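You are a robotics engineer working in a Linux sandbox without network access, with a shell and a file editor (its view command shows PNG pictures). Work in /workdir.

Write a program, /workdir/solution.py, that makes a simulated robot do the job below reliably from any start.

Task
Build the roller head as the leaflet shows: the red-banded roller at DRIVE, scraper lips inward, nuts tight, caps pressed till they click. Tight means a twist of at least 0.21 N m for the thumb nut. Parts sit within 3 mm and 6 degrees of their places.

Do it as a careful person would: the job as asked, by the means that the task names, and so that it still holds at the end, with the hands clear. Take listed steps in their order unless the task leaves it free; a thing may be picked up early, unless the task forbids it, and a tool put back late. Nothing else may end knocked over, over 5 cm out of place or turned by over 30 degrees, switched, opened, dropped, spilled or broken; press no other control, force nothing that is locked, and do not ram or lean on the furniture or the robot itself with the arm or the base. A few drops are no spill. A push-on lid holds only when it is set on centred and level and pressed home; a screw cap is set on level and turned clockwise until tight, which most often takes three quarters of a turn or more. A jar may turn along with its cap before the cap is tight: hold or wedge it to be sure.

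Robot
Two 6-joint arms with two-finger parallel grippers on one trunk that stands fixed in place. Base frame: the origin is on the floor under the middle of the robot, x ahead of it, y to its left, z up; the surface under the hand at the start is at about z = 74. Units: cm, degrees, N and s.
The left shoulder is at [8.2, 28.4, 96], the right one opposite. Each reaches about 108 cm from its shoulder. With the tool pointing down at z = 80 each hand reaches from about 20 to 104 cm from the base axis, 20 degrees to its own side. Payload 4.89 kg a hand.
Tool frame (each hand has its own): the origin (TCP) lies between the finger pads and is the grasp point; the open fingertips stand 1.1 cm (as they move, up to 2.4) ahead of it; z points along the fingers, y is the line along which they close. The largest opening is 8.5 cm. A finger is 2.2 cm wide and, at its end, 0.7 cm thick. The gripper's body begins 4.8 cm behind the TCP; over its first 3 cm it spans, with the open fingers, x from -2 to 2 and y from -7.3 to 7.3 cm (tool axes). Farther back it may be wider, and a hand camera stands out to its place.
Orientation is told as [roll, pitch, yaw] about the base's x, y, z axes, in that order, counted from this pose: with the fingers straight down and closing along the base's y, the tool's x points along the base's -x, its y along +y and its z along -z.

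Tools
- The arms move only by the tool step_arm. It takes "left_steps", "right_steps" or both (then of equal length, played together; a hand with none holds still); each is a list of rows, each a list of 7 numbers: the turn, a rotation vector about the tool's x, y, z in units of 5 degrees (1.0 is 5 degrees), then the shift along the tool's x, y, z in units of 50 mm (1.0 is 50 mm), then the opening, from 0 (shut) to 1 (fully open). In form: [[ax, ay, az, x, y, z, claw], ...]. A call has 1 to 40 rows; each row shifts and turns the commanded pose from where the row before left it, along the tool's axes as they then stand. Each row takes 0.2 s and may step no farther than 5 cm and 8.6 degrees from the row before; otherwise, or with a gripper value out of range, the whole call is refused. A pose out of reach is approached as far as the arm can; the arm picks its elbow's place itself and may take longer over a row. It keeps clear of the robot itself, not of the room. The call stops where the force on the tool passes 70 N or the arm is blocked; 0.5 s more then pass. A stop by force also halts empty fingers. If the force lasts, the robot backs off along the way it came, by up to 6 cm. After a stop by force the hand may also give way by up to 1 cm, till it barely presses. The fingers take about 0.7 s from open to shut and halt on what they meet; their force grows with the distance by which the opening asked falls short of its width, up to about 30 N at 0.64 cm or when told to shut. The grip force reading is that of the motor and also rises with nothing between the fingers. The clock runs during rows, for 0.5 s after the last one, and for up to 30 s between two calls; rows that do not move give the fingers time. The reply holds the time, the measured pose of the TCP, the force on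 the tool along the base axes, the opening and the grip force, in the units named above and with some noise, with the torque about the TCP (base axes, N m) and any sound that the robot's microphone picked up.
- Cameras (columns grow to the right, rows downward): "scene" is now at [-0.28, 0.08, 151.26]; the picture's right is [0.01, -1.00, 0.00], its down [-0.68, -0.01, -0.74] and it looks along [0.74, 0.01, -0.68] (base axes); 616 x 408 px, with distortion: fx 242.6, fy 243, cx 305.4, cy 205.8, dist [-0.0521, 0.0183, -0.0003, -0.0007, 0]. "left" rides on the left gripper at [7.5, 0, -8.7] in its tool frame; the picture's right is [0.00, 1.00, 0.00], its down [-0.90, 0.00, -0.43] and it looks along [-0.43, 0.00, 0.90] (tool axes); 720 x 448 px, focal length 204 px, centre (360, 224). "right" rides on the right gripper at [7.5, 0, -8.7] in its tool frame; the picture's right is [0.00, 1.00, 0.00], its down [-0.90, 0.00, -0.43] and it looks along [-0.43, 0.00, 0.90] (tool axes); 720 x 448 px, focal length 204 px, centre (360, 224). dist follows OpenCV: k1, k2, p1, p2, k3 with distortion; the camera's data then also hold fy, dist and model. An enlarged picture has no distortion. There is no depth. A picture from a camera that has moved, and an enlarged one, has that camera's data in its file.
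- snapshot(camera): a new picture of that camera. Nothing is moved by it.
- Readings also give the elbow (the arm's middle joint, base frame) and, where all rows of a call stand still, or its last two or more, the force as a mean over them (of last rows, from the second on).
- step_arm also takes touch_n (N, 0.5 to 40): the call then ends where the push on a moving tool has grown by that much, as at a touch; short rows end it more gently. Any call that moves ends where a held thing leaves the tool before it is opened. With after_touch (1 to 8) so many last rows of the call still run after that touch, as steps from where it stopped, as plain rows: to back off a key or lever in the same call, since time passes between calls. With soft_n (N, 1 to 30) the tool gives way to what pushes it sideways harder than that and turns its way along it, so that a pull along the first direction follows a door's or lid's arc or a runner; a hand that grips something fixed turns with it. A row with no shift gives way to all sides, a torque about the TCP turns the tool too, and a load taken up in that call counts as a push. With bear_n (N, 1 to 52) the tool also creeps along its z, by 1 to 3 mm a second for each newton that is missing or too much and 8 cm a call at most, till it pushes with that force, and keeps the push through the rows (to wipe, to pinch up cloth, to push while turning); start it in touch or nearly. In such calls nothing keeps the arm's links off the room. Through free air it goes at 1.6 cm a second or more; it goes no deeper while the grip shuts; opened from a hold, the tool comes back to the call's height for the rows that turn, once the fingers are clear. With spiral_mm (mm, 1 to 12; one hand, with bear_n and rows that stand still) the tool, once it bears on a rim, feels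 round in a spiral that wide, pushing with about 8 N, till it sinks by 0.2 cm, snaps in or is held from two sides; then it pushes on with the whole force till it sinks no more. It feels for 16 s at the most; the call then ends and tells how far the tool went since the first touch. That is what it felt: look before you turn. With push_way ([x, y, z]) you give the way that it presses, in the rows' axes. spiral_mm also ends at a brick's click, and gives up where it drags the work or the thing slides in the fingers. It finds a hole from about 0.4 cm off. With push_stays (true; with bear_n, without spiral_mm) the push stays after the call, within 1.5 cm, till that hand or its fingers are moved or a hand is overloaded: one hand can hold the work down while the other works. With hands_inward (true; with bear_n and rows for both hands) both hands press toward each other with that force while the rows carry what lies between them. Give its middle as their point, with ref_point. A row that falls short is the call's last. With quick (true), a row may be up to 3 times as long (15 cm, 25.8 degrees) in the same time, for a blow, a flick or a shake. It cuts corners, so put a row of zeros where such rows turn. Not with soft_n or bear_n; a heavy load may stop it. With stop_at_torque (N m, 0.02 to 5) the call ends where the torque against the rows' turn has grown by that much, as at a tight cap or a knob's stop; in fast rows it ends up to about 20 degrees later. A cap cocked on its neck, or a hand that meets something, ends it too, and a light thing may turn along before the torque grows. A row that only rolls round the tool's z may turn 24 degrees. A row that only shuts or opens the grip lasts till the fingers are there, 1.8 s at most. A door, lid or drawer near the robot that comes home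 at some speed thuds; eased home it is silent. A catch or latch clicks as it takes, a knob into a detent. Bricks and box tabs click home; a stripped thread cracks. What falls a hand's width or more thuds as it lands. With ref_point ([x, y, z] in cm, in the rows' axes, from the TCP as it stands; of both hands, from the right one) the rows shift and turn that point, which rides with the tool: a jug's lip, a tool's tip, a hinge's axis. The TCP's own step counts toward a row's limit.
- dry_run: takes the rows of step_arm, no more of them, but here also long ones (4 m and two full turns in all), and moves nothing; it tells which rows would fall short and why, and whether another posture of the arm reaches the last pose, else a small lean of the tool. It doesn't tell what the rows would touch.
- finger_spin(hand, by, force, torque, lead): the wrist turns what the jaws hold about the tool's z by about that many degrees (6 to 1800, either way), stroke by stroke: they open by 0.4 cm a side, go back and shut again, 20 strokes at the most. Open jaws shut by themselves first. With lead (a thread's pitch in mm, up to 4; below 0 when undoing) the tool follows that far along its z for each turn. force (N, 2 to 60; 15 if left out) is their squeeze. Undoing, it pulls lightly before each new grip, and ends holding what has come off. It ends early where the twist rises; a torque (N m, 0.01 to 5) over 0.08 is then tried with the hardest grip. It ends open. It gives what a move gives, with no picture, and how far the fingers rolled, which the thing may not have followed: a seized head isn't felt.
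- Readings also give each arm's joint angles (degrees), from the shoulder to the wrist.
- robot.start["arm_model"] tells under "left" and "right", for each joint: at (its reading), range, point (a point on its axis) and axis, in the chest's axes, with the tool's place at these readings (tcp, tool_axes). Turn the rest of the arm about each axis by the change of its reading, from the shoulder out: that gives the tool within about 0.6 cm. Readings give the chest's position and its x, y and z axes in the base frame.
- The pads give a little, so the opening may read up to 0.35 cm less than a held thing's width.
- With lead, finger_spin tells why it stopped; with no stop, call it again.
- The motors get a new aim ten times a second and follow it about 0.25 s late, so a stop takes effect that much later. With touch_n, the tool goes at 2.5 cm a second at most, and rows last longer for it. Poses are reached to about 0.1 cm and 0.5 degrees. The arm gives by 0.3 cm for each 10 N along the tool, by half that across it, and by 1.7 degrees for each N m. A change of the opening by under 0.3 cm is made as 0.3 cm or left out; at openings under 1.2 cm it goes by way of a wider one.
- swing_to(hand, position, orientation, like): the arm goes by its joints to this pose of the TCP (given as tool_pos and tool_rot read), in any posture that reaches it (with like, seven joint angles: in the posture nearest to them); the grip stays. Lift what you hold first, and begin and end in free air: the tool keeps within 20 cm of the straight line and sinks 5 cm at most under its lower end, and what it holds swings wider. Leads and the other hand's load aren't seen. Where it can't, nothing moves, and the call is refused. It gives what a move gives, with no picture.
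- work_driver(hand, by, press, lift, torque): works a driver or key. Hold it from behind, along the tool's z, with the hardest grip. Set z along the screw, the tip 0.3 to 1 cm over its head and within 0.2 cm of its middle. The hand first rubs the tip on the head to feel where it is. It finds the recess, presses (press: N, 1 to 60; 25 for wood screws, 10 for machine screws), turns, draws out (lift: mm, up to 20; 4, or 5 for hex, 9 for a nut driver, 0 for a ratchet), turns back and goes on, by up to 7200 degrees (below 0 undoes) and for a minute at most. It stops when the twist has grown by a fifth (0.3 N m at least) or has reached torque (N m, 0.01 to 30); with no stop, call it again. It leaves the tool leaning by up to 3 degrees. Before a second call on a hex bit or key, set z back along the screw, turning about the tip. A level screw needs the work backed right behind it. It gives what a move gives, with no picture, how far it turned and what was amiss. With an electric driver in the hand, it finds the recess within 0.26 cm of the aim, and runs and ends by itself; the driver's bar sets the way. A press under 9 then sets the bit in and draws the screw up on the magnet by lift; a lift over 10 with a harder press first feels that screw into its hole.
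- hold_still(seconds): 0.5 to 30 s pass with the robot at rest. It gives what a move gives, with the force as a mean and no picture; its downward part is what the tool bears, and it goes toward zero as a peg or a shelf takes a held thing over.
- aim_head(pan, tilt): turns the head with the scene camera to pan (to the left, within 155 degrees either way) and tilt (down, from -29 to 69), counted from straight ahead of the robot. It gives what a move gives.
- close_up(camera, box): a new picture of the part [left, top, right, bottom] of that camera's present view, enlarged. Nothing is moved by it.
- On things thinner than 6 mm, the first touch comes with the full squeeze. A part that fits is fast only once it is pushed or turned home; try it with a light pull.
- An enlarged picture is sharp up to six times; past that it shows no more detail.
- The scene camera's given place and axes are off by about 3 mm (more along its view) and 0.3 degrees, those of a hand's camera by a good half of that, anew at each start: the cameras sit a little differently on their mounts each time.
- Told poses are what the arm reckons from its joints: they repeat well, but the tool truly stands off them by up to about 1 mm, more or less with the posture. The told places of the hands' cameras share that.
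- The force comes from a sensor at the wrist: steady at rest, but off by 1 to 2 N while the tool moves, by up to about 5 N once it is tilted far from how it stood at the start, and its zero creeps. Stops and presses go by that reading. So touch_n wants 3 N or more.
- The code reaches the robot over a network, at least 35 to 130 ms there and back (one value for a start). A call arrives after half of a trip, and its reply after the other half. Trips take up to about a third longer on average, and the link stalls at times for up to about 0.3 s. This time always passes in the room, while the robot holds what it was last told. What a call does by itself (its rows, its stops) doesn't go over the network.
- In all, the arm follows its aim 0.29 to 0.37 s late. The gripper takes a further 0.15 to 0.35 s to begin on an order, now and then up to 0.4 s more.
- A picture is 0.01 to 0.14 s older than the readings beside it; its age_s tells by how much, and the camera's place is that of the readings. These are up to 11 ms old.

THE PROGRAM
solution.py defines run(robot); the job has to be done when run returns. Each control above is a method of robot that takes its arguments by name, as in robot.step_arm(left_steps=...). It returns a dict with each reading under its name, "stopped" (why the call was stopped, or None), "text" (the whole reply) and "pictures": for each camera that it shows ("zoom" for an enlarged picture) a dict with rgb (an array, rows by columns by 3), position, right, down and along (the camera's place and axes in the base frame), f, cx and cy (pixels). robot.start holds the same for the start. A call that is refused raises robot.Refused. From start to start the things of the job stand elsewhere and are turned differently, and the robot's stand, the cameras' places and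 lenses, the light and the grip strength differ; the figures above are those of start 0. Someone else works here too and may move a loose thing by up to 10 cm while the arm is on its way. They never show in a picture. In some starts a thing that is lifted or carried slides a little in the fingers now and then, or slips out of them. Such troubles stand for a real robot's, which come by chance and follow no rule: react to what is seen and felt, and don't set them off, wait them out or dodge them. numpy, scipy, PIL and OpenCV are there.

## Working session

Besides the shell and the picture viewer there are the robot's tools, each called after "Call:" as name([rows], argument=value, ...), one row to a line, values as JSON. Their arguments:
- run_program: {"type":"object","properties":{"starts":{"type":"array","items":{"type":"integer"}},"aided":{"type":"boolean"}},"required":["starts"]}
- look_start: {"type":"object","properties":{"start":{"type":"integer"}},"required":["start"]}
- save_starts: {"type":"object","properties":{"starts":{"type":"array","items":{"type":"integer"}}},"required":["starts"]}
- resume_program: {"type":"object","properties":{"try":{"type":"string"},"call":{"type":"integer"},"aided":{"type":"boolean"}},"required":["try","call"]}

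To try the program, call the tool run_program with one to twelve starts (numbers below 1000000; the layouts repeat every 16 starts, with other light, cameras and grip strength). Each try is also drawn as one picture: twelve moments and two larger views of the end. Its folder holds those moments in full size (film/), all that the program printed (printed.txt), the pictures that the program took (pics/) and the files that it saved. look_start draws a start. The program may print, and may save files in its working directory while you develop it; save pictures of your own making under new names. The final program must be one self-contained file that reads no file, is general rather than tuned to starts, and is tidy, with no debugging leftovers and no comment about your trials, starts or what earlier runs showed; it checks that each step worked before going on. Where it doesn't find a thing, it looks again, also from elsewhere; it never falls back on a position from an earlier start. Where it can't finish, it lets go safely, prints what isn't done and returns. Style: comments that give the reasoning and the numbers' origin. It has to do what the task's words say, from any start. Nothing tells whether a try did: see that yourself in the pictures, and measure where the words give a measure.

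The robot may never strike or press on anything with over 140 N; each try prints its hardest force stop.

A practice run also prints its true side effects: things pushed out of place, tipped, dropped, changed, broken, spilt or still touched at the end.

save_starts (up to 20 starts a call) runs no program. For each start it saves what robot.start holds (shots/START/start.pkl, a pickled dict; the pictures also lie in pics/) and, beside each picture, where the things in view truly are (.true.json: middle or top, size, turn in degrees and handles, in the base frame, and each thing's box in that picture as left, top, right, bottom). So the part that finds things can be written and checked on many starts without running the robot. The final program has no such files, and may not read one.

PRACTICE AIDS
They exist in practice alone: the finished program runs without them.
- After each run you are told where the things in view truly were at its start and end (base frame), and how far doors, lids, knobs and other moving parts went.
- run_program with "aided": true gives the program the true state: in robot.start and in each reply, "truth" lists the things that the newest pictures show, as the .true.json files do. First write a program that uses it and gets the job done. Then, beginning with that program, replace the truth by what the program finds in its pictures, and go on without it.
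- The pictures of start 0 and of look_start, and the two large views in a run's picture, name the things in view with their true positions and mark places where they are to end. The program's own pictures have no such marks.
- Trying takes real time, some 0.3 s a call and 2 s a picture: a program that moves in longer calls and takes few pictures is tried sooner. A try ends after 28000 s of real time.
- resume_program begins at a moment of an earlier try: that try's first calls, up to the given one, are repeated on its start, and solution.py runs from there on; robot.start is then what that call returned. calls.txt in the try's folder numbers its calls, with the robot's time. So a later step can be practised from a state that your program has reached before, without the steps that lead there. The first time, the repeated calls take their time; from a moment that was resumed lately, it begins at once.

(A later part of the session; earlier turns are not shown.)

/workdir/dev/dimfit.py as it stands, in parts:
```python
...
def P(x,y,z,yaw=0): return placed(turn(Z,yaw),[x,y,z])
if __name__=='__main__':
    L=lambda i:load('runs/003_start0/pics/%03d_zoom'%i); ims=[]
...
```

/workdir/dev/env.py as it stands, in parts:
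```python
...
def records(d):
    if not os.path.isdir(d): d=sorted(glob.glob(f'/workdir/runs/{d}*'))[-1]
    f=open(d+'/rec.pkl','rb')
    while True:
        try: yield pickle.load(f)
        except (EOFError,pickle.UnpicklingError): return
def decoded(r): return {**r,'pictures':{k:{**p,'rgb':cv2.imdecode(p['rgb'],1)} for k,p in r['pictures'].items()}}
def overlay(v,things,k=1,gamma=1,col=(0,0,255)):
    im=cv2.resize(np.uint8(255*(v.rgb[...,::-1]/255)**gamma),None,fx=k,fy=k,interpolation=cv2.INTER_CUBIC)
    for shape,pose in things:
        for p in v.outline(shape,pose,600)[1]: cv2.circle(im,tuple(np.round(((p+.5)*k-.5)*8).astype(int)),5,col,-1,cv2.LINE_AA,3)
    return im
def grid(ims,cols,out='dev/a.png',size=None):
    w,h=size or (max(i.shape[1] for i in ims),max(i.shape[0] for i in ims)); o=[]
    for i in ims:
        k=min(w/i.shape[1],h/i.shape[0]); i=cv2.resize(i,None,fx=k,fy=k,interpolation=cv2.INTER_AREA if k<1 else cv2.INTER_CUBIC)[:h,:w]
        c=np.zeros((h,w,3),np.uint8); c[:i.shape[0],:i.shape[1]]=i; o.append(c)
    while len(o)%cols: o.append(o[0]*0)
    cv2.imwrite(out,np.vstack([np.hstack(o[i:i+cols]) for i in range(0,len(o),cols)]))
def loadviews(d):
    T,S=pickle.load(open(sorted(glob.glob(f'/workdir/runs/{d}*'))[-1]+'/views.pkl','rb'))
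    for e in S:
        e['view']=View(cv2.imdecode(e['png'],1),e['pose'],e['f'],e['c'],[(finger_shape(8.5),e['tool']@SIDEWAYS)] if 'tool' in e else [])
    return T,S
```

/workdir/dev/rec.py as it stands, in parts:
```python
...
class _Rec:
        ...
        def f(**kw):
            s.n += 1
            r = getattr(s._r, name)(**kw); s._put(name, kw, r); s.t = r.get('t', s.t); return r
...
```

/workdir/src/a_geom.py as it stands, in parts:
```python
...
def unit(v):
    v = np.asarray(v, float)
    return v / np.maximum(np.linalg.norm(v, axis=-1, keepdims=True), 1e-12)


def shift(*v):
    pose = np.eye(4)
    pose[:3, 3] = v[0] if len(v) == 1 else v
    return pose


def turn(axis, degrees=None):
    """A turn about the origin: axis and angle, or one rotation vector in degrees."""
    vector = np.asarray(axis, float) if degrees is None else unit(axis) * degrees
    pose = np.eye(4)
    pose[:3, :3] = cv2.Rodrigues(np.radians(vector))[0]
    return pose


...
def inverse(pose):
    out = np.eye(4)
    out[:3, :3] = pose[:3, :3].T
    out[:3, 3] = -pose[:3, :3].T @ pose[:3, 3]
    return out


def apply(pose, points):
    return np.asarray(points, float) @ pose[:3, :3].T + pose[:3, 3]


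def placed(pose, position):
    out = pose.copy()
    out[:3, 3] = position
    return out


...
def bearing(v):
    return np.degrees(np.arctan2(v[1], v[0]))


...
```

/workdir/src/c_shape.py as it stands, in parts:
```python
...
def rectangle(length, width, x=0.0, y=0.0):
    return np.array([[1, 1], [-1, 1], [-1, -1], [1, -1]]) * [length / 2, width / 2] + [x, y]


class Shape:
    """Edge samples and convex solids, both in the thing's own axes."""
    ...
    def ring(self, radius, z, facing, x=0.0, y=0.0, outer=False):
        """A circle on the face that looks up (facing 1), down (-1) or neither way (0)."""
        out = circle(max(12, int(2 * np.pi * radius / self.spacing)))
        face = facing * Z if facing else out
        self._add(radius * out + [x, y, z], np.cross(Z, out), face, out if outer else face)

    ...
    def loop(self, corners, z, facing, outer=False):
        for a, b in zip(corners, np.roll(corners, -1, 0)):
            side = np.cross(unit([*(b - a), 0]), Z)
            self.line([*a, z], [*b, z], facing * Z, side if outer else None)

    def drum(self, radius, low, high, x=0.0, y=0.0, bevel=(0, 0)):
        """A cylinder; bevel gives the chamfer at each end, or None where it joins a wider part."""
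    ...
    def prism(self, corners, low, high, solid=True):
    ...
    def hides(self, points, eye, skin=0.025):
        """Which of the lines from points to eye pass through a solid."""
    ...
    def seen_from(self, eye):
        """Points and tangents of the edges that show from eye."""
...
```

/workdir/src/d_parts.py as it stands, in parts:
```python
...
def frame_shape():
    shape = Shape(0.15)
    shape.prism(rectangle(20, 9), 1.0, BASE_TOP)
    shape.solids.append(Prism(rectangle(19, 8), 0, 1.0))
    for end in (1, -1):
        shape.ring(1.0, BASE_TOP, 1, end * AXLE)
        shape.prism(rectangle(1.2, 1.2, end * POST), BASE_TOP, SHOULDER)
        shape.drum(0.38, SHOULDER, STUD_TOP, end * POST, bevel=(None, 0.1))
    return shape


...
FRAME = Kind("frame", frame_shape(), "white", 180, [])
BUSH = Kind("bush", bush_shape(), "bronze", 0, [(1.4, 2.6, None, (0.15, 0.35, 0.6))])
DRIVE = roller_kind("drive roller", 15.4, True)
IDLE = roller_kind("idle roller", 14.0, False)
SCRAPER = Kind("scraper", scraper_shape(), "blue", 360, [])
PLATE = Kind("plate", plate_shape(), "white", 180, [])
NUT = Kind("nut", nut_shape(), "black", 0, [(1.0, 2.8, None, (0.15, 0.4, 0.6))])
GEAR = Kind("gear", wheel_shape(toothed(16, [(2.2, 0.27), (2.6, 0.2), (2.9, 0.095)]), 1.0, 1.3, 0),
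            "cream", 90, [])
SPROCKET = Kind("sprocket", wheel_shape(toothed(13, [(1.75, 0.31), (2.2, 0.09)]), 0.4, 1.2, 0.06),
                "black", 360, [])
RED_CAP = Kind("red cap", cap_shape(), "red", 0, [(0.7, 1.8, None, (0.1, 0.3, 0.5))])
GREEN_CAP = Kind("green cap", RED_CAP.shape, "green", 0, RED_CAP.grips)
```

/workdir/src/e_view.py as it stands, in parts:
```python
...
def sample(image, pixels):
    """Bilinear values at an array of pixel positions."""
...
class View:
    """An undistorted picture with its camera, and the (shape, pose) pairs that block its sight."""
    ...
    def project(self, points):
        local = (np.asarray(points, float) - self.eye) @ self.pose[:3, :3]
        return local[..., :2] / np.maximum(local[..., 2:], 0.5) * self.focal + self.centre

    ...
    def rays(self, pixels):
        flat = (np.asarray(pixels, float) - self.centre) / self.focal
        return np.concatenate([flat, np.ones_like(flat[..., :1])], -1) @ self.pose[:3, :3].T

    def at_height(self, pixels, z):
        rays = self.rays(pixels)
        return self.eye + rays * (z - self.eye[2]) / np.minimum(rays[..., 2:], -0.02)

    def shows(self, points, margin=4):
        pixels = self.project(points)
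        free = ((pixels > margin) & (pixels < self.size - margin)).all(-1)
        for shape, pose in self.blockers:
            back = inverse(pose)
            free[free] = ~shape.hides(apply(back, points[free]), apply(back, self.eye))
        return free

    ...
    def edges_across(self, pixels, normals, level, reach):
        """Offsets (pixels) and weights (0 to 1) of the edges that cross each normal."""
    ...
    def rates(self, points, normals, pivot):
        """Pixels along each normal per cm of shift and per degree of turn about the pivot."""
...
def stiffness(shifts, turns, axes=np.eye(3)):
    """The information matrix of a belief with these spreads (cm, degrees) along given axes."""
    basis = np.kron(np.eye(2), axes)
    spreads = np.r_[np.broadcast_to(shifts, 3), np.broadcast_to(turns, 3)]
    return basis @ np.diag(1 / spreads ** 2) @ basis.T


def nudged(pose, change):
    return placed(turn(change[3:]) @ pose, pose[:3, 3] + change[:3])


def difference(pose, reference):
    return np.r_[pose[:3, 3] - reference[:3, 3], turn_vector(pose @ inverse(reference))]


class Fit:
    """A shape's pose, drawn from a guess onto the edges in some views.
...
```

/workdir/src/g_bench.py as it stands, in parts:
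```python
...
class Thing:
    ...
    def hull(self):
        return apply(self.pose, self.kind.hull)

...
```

```bash
cd /workdir && cat > dev/dims2.py <<'E'
exec(open('dev/env.py').read())
def dimfit(make,D,free,obs,slack=0.15,belief=stiffness(.25,[.3,.3,6]),bias=True):
    poses=[Fit(make(D),p,[v],slack,belief).pose for v,p in obs]; beta=0
    for sp in (2,1.5,1,1,1):
        n=len(free)+1; Hs=np.zeros((n,n)); bs=np.zeros(n); S=make(D); SS=[make({**D,k:D[k]+1e-6}) for k in free]; sc=[]; back=[]
        for i,((v,p0),p) in enumerate(zip(obs,poses)):
            eye=apply(inverse(p),v.eye); P,Tn=S.seen_from(eye); W=apply(p,P); px=v.project(W); nr=unit(v.project(W+.01*Tn@p[:3,:3].T)-px)@[[0,1],[-1,0]]
            J=np.zeros((len(P),n+6)); J[:,n:]=v.rates(W,nr,p[:3,3])
            for j,s in enumerate(SS):
                P2=s.seen_from(eye)[0]
                if len(P2)==len(P): J[:,j]=np.clip(((v.project(apply(p,P2))-px)*nr).sum(1)/1e-6,-300,300)
            g=v.rgb.astype(np.float32).mean(-1); a,b_=sample(g,px+2.5*nr)[:,0],sample(g,px-2.5*nr)[:,0]; J[:,n-1]=bias*(b_-a)/(a+b_+1)
            ok=v.shows(W); o,w=v.edges_across(px,nr,0,int(3*sp)+1); o=o-beta*J[:,n-1:n]; near=w*np.exp(-.5*(o/sp)**2)*ok[:,None]; t=near.sum(1); tg=(near*o).sum(1)/np.maximum(t,1e-9); tr=t/(t+.15)
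            H=(J.T*tr)@J; b=(J.T*tr)@tg; H[n:,n:]+=belief*10; b[n:]-=belief@difference(p,p0)*10; sc.append(near.max(1)[ok].mean())
            K=np.linalg.inv(H[n:,n:]); Hs+=H[:n,:n]-H[:n,n:]@K@H[n:,:n]; bs+=b[:n]-H[:n,n:]@K@b[n:]; back.append((K,H[n:,:n],b[n:]))
        d=np.linalg.solve(Hs+np.eye(n)*10,bs); beta+=d[-1]
        for j,k in enumerate(free): D[k]+=d[j]
        poses=[nudged(p,K@(b-C@d)) for p,(K,C,b) in zip(poses,back)]
    print({k:round(float(D[k]),3) for k in free},'bias',round(beta,2),'score',np.round(np.mean(sc),3))
    return poses
if __name__=='__main__':
    def frame(D):
        s=Shape(.1507); s.prism(rectangle(20,D['W']),D['f'],2.2)
        for g in(1,-1):
            s.ring(D['R'],2.2,1,g*D['a']); s.prism(rectangle(D['s'],D['s'],g*D['p']),2.2,D['t']); s.drum(D['r'],D['t'],D['T'],g*D['p'],bevel=(None,D['c']))
        return s
    obs=[]
    for d in sorted(glob.glob('runs/009*')):
        T,S=loadviews(d[5:]); f=[t for t in T if 'frame' in t['name']][0]; F=placed(turn(Z,f['yaw']),[*f['centre'][:2],74])
        obs+=[(e['view'],Fit(FRAME.shape,F,[e['view']],.5,stiffness(.6,2)).pose) for e in S if e['tag']=='cal'][::2]
    D=dict(W=9,f=1,R=1,a=2.6,s=1.2,p=8,t=12.1,r=.38,T=14.6,c=.1)
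    P=dimfit(frame,D,list(D),obs,belief=stiffness(.5,2))
    v=obs[5][0]; cv2.imwrite('dev/a.png',overlay(v,[(frame(D),P[5])],2))
E
python dev/dims2.py
```

```text
{'W': 9.017, 'f': 1.119, 'R': 0.951, 'a': 2.589, 's': 1.199, 'p': 7.989, 't': 12.117, 'r': 0.372, 'T': 14.596, 'c': 0.106} bias 0.28 score 0.807
```

View /workdir/dev/a.png

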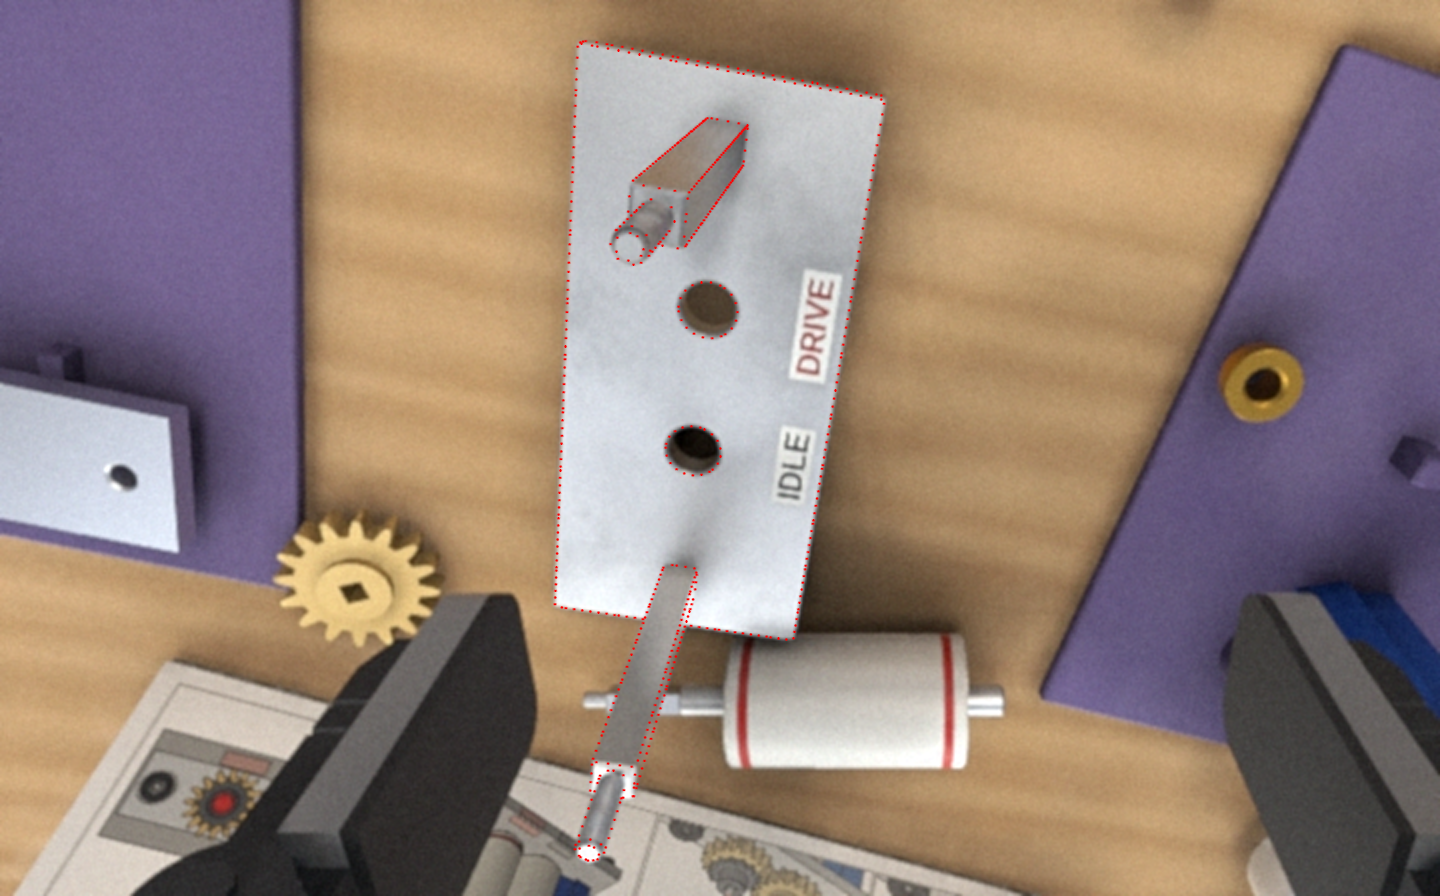

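```bash
cd /workdir && sed -i 's/shape.ring(1.0, BASE_TOP, 1, end \* AXLE)/shape.ring(0.97, BASE_TOP, 1, end * AXLE)/' src/d_parts.py && cat >> dev/env.py <<'E'
KINDS={'roller head frame':FRAME,'bronze bush':BUSH,'idle roller':IDLE,'drive roller':DRIVE,'roller scraper':SCRAPER,'bearing plate':PLATE,'thumb nut':NUT,'nylon gear':GEAR,'chain sprocket':SPROCKET,'green shaft cap':GREEN_CAP,'red shaft cap':RED_CAP}
def truepose(t):
    k=KINDS[t['name']]; R=turn(Z,t['yaw']); c=(k.hull.min(0)+k.hull.max(0))/2
    return shift(t['centre'])@R@shift(-c)
E
cat > /tmp/t.py <<'E'
exec(open('dev/env.py').read())
import collections; st=collections.defaultdict(list); ims=[]
for d in sorted(glob.glob('runs/009*')):
    T,S=loadviews(d[5:])
    for e in S:
        if e['tag']=='cal': continue
        v=e['view']; L=np.log(cv2.GaussianBlur(v.rgb.astype(np.float32),(0,0),1)+6); C=np.stack([L[...,0]-L[...,1],L[...,2]-L[...,1],L[...,1]],-1)
        m=(C[...,0]>.08)&(C[...,0]<.45)&(C[...,1]<-.15)&(C[...,1]>-.75)&(C[...,2]>4); w=np.median(C[m],0); st['wood '+e['tag']].append(w[None]); C=C-w
        st['woodpx'].append(C[m][::200]); mm=(C[...,1]>.55)&(C[...,1]<1)&(C[...,0]>-.3)&(C[...,0]<.1)
        if mm.sum()>5000: st['mat'].append(C[mm][::200])
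        if e['tag']=='scene': ims.append(v.rgb[...,::-1])
        for t in T:
            if t['tilt']>3: continue
            k=KINDS[t['name']]; P=truepose(t)
            if not v.shows(P[None,:3,3]+[0,0,1],30)[0]: continue
            r=Fit(k.shape,P,[v],.6,stiffness([.7,.7,.1],[.2,.2,1]))
            if r.score<.55: continue
            px=v.project(apply(r.pose,k.hull)); lo=np.maximum(px.min(0),0).astype(int); hi=np.minimum(px.max(0),v.size-1).astype(int)
            g=np.random.uniform(lo,hi,(400,2)); ins=k.shape.hides(apply(inverse(r.pose),v.eye+v.rays(g)*200),apply(inverse(r.pose),v.eye),.12)
            st[k.name].append(sample(C,g[ins]))
for k,a in st.items():
    a=np.concatenate(a); print(f'{k:13}',*[np.percentile(a[:,i],[2,15,50,85,98]) for i in range(3)])
grid(ims,2,size=(1000,370))
E
python /tmp/t.py
```

```text
wood scene    [0.18 0.19 0.21 0.24 0.25] [-0.35 -0.33 -0.3  -0.29 -0.27] [4.61 4.79 4.83 5.01 5.14]
woodpx        [-0.06 -0.01  0.    0.02  0.06] [-0.06 -0.02 -0.    0.02  0.1 ] [-0.68 -0.21  0.    0.1   0.23]
mat           [-0.13 -0.11 -0.09 -0.07 -0.05] [0.56 0.58 0.62 0.65 0.68] [-1.22 -0.63 -0.4  -0.27 -0.18]
frame         [-0.25 -0.23 -0.21 -0.15 -0.  ] [0.06 0.27 0.31 0.34 0.35] [-0.73 -0.1   0.33  0.56  0.71]
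bush          [-0.21 -0.12  0.02  0.25  0.35] [-1.16 -0.84 -0.45 -0.14  0.26] [-1.96 -1.1  -0.12  0.35  0.55]
scraper       [-1.04 -0.81 -0.69 -0.49 -0.22] [0.65 0.88 0.98 1.03 1.2 ] [-1.98 -1.25 -0.95 -0.68 -0.11]
drive roller  [-0.21 -0.2  -0.16 -0.12  0.57] [0.21 0.24 0.28 0.32 0.4 ] [-0.95 -0.24  0.08  0.39  0.62]
plate         [-0.28 -0.24 -0.21 -0.18 -0.1 ] [0.28 0.3  0.34 0.39 0.57] [-0.95 -0.14  0.47  0.74  0.9 ]
sprocket      [-0.3  -0.26 -0.23 -0.19 -0.07] [0.21 0.32 0.37 0.41 0.49] [-2.13 -1.3  -0.53 -0.03  0.21]
nut           [-0.26 -0.22 -0.2  -0.09  0.02] [0.04 0.23 0.32 0.34 0.43] [-2.34 -1.33 -0.71 -0.36 -0.01]
green cap     [-1.22 -1.13 -1.02 -0.79 -0.54] [-0.28 -0.19 -0.13 -0.02  0.09] [-0.97 -0.67  0.05  0.24  0.41]
red cap       [0.49 0.64 0.89 1.11 1.26] [0.14 0.26 0.31 0.43 0.52] [-1.88 -1.67 -0.94 -0.43 -0.15]
wood wide     [0.15 0.2  0.21 0.23 0.28] [-0.38 -0.35 -0.31 -0.28 -0.27] [4.57 4.86 5.01 5.17 5.26]
gear          [-0.2  -0.14 -0.07 -0.04  0.06] [-0.29 -0.1  -0.06  0.03  0.15] [-1.02 -0.07  0.28  0.4   0.51]
idle roller   [-0.22 -0.18 -0.16 -0.13 -0.1 ] [0.21 0.25 0.29 0.36 0.4 ] [-0.43 -0.21  0.02  0.26  0.69]
```

View /workdir/dev/a.png

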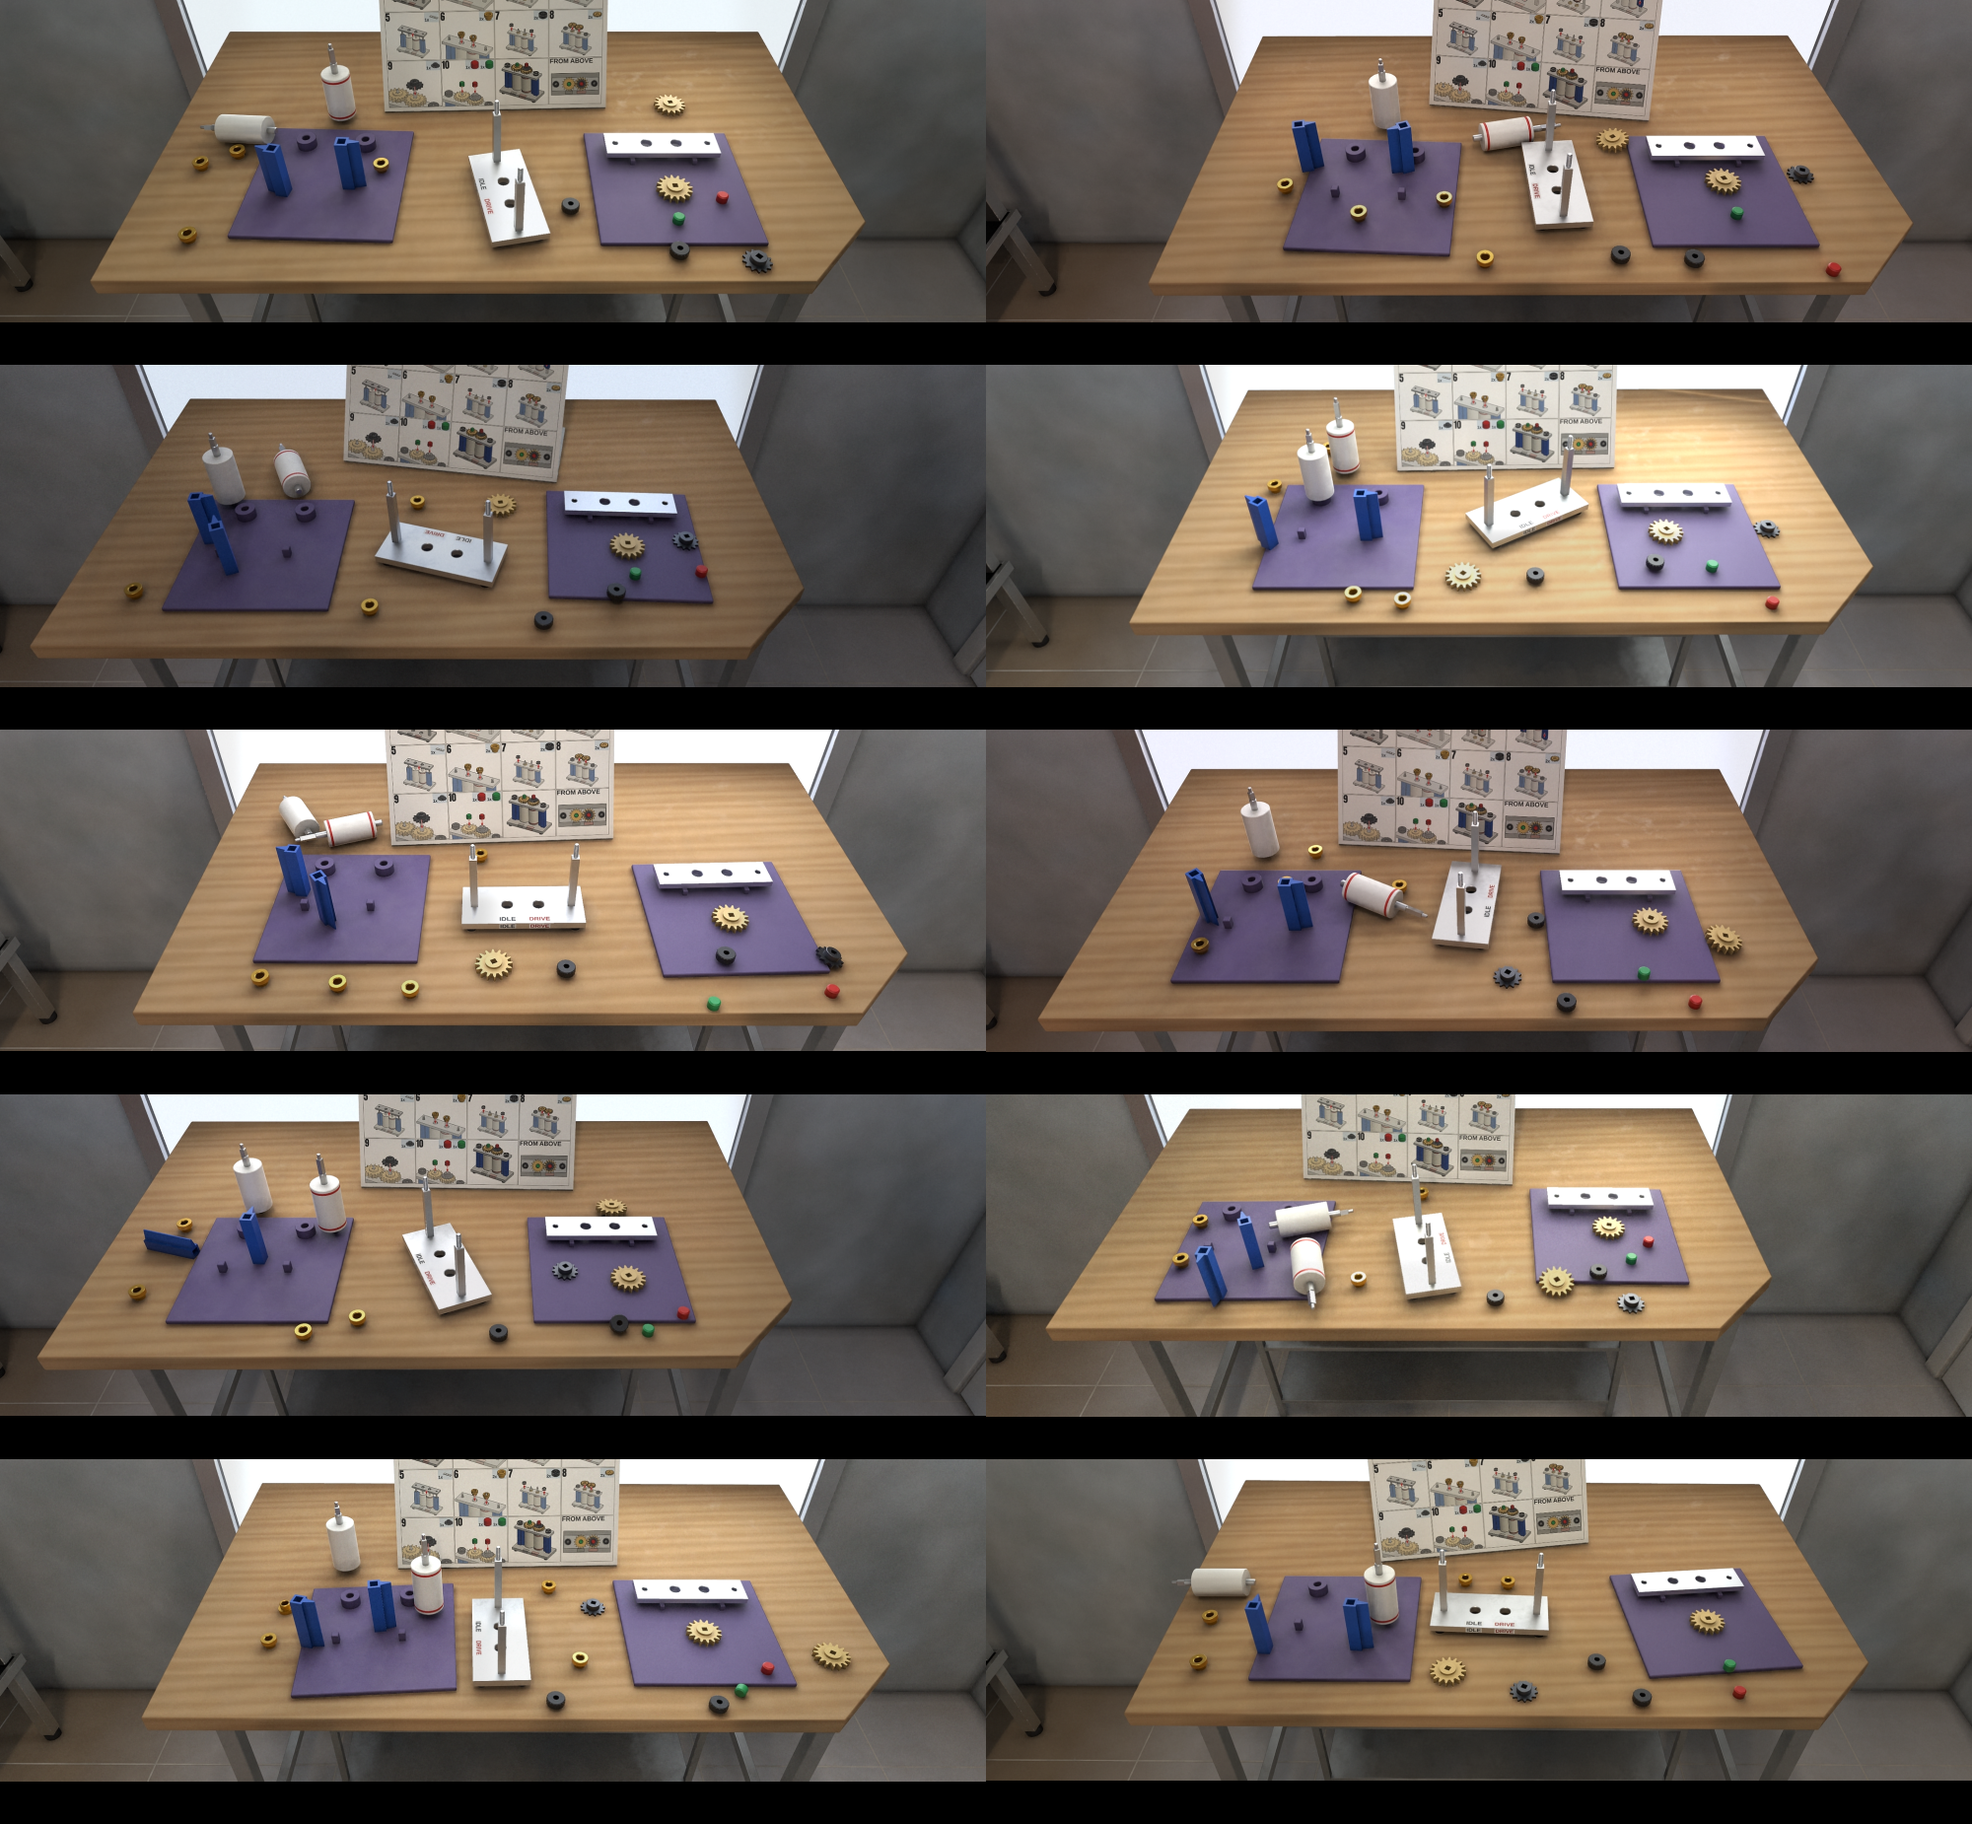

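```bash
cd /workdir && cat > /tmp/t.py <<'E'
exec(open('dev/env.py').read())
T,S=loadviews('008'); v=S[0]['view']
c=v.at_height(np.array([[765,237],[1227,210]]),74.); print(c,np.linalg.norm(c[0]-c[1]))
w=unit(c[0]-c[1])
def onside(v,px,c0):
    r=v.rays(np.array(px,float)); t=((c0-v.eye)@w)/(r@w); p=v.eye+t*r-c0; return np.linalg.norm(p),np.degrees(np.arctan2(np.hypot(*p[:2]),p[2]))
print(onside(v,[744,0],c[0]),onside(v,[1221,0],c[1]))
r=decoded(next(e[2] for e in records('008') if e[0]=='snapshot')); p=r['pictures']['scene']
K=np.array([[p['f'],0,p['cx']],[0,p['fy'],p['cy']],[0,0,1]]); im=cv2.undistort(p['rgb'],K,p['dist'])
q=View(im,v.pose,p['f'],(p['cx']-.5,p['cy']-.5))
L=placed(turn(Z,bearing(w)-90),c.mean(0))@turn(Y,15); s=Shape(.5); s.loop(rectangle(28,38,14),0,-1); L=L@turn(Y,-90)
print(L)
cv2.imwrite('dev/a.png',overlay(q,[(s,L),(s,L@turn(X,180))],4)[150:750,900:1700])
E
python /tmp/t.py
```

```text
[[100.13  25.55  74.  ]
 [104.17 -16.53  74.  ]] 42.2721877408396
(np.float64(20.824504500701185), np.float64(31.20488759443631)) (np.float64(18.908770703094802), np.float64(31.902820897774145))
[[  0.26  -0.1   -0.96 102.15]
 [  0.02   1.    -0.09   4.51]
 [  0.97   0.     0.26  74.  ]
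 [  0.     0.     0.     1.  ]]
```

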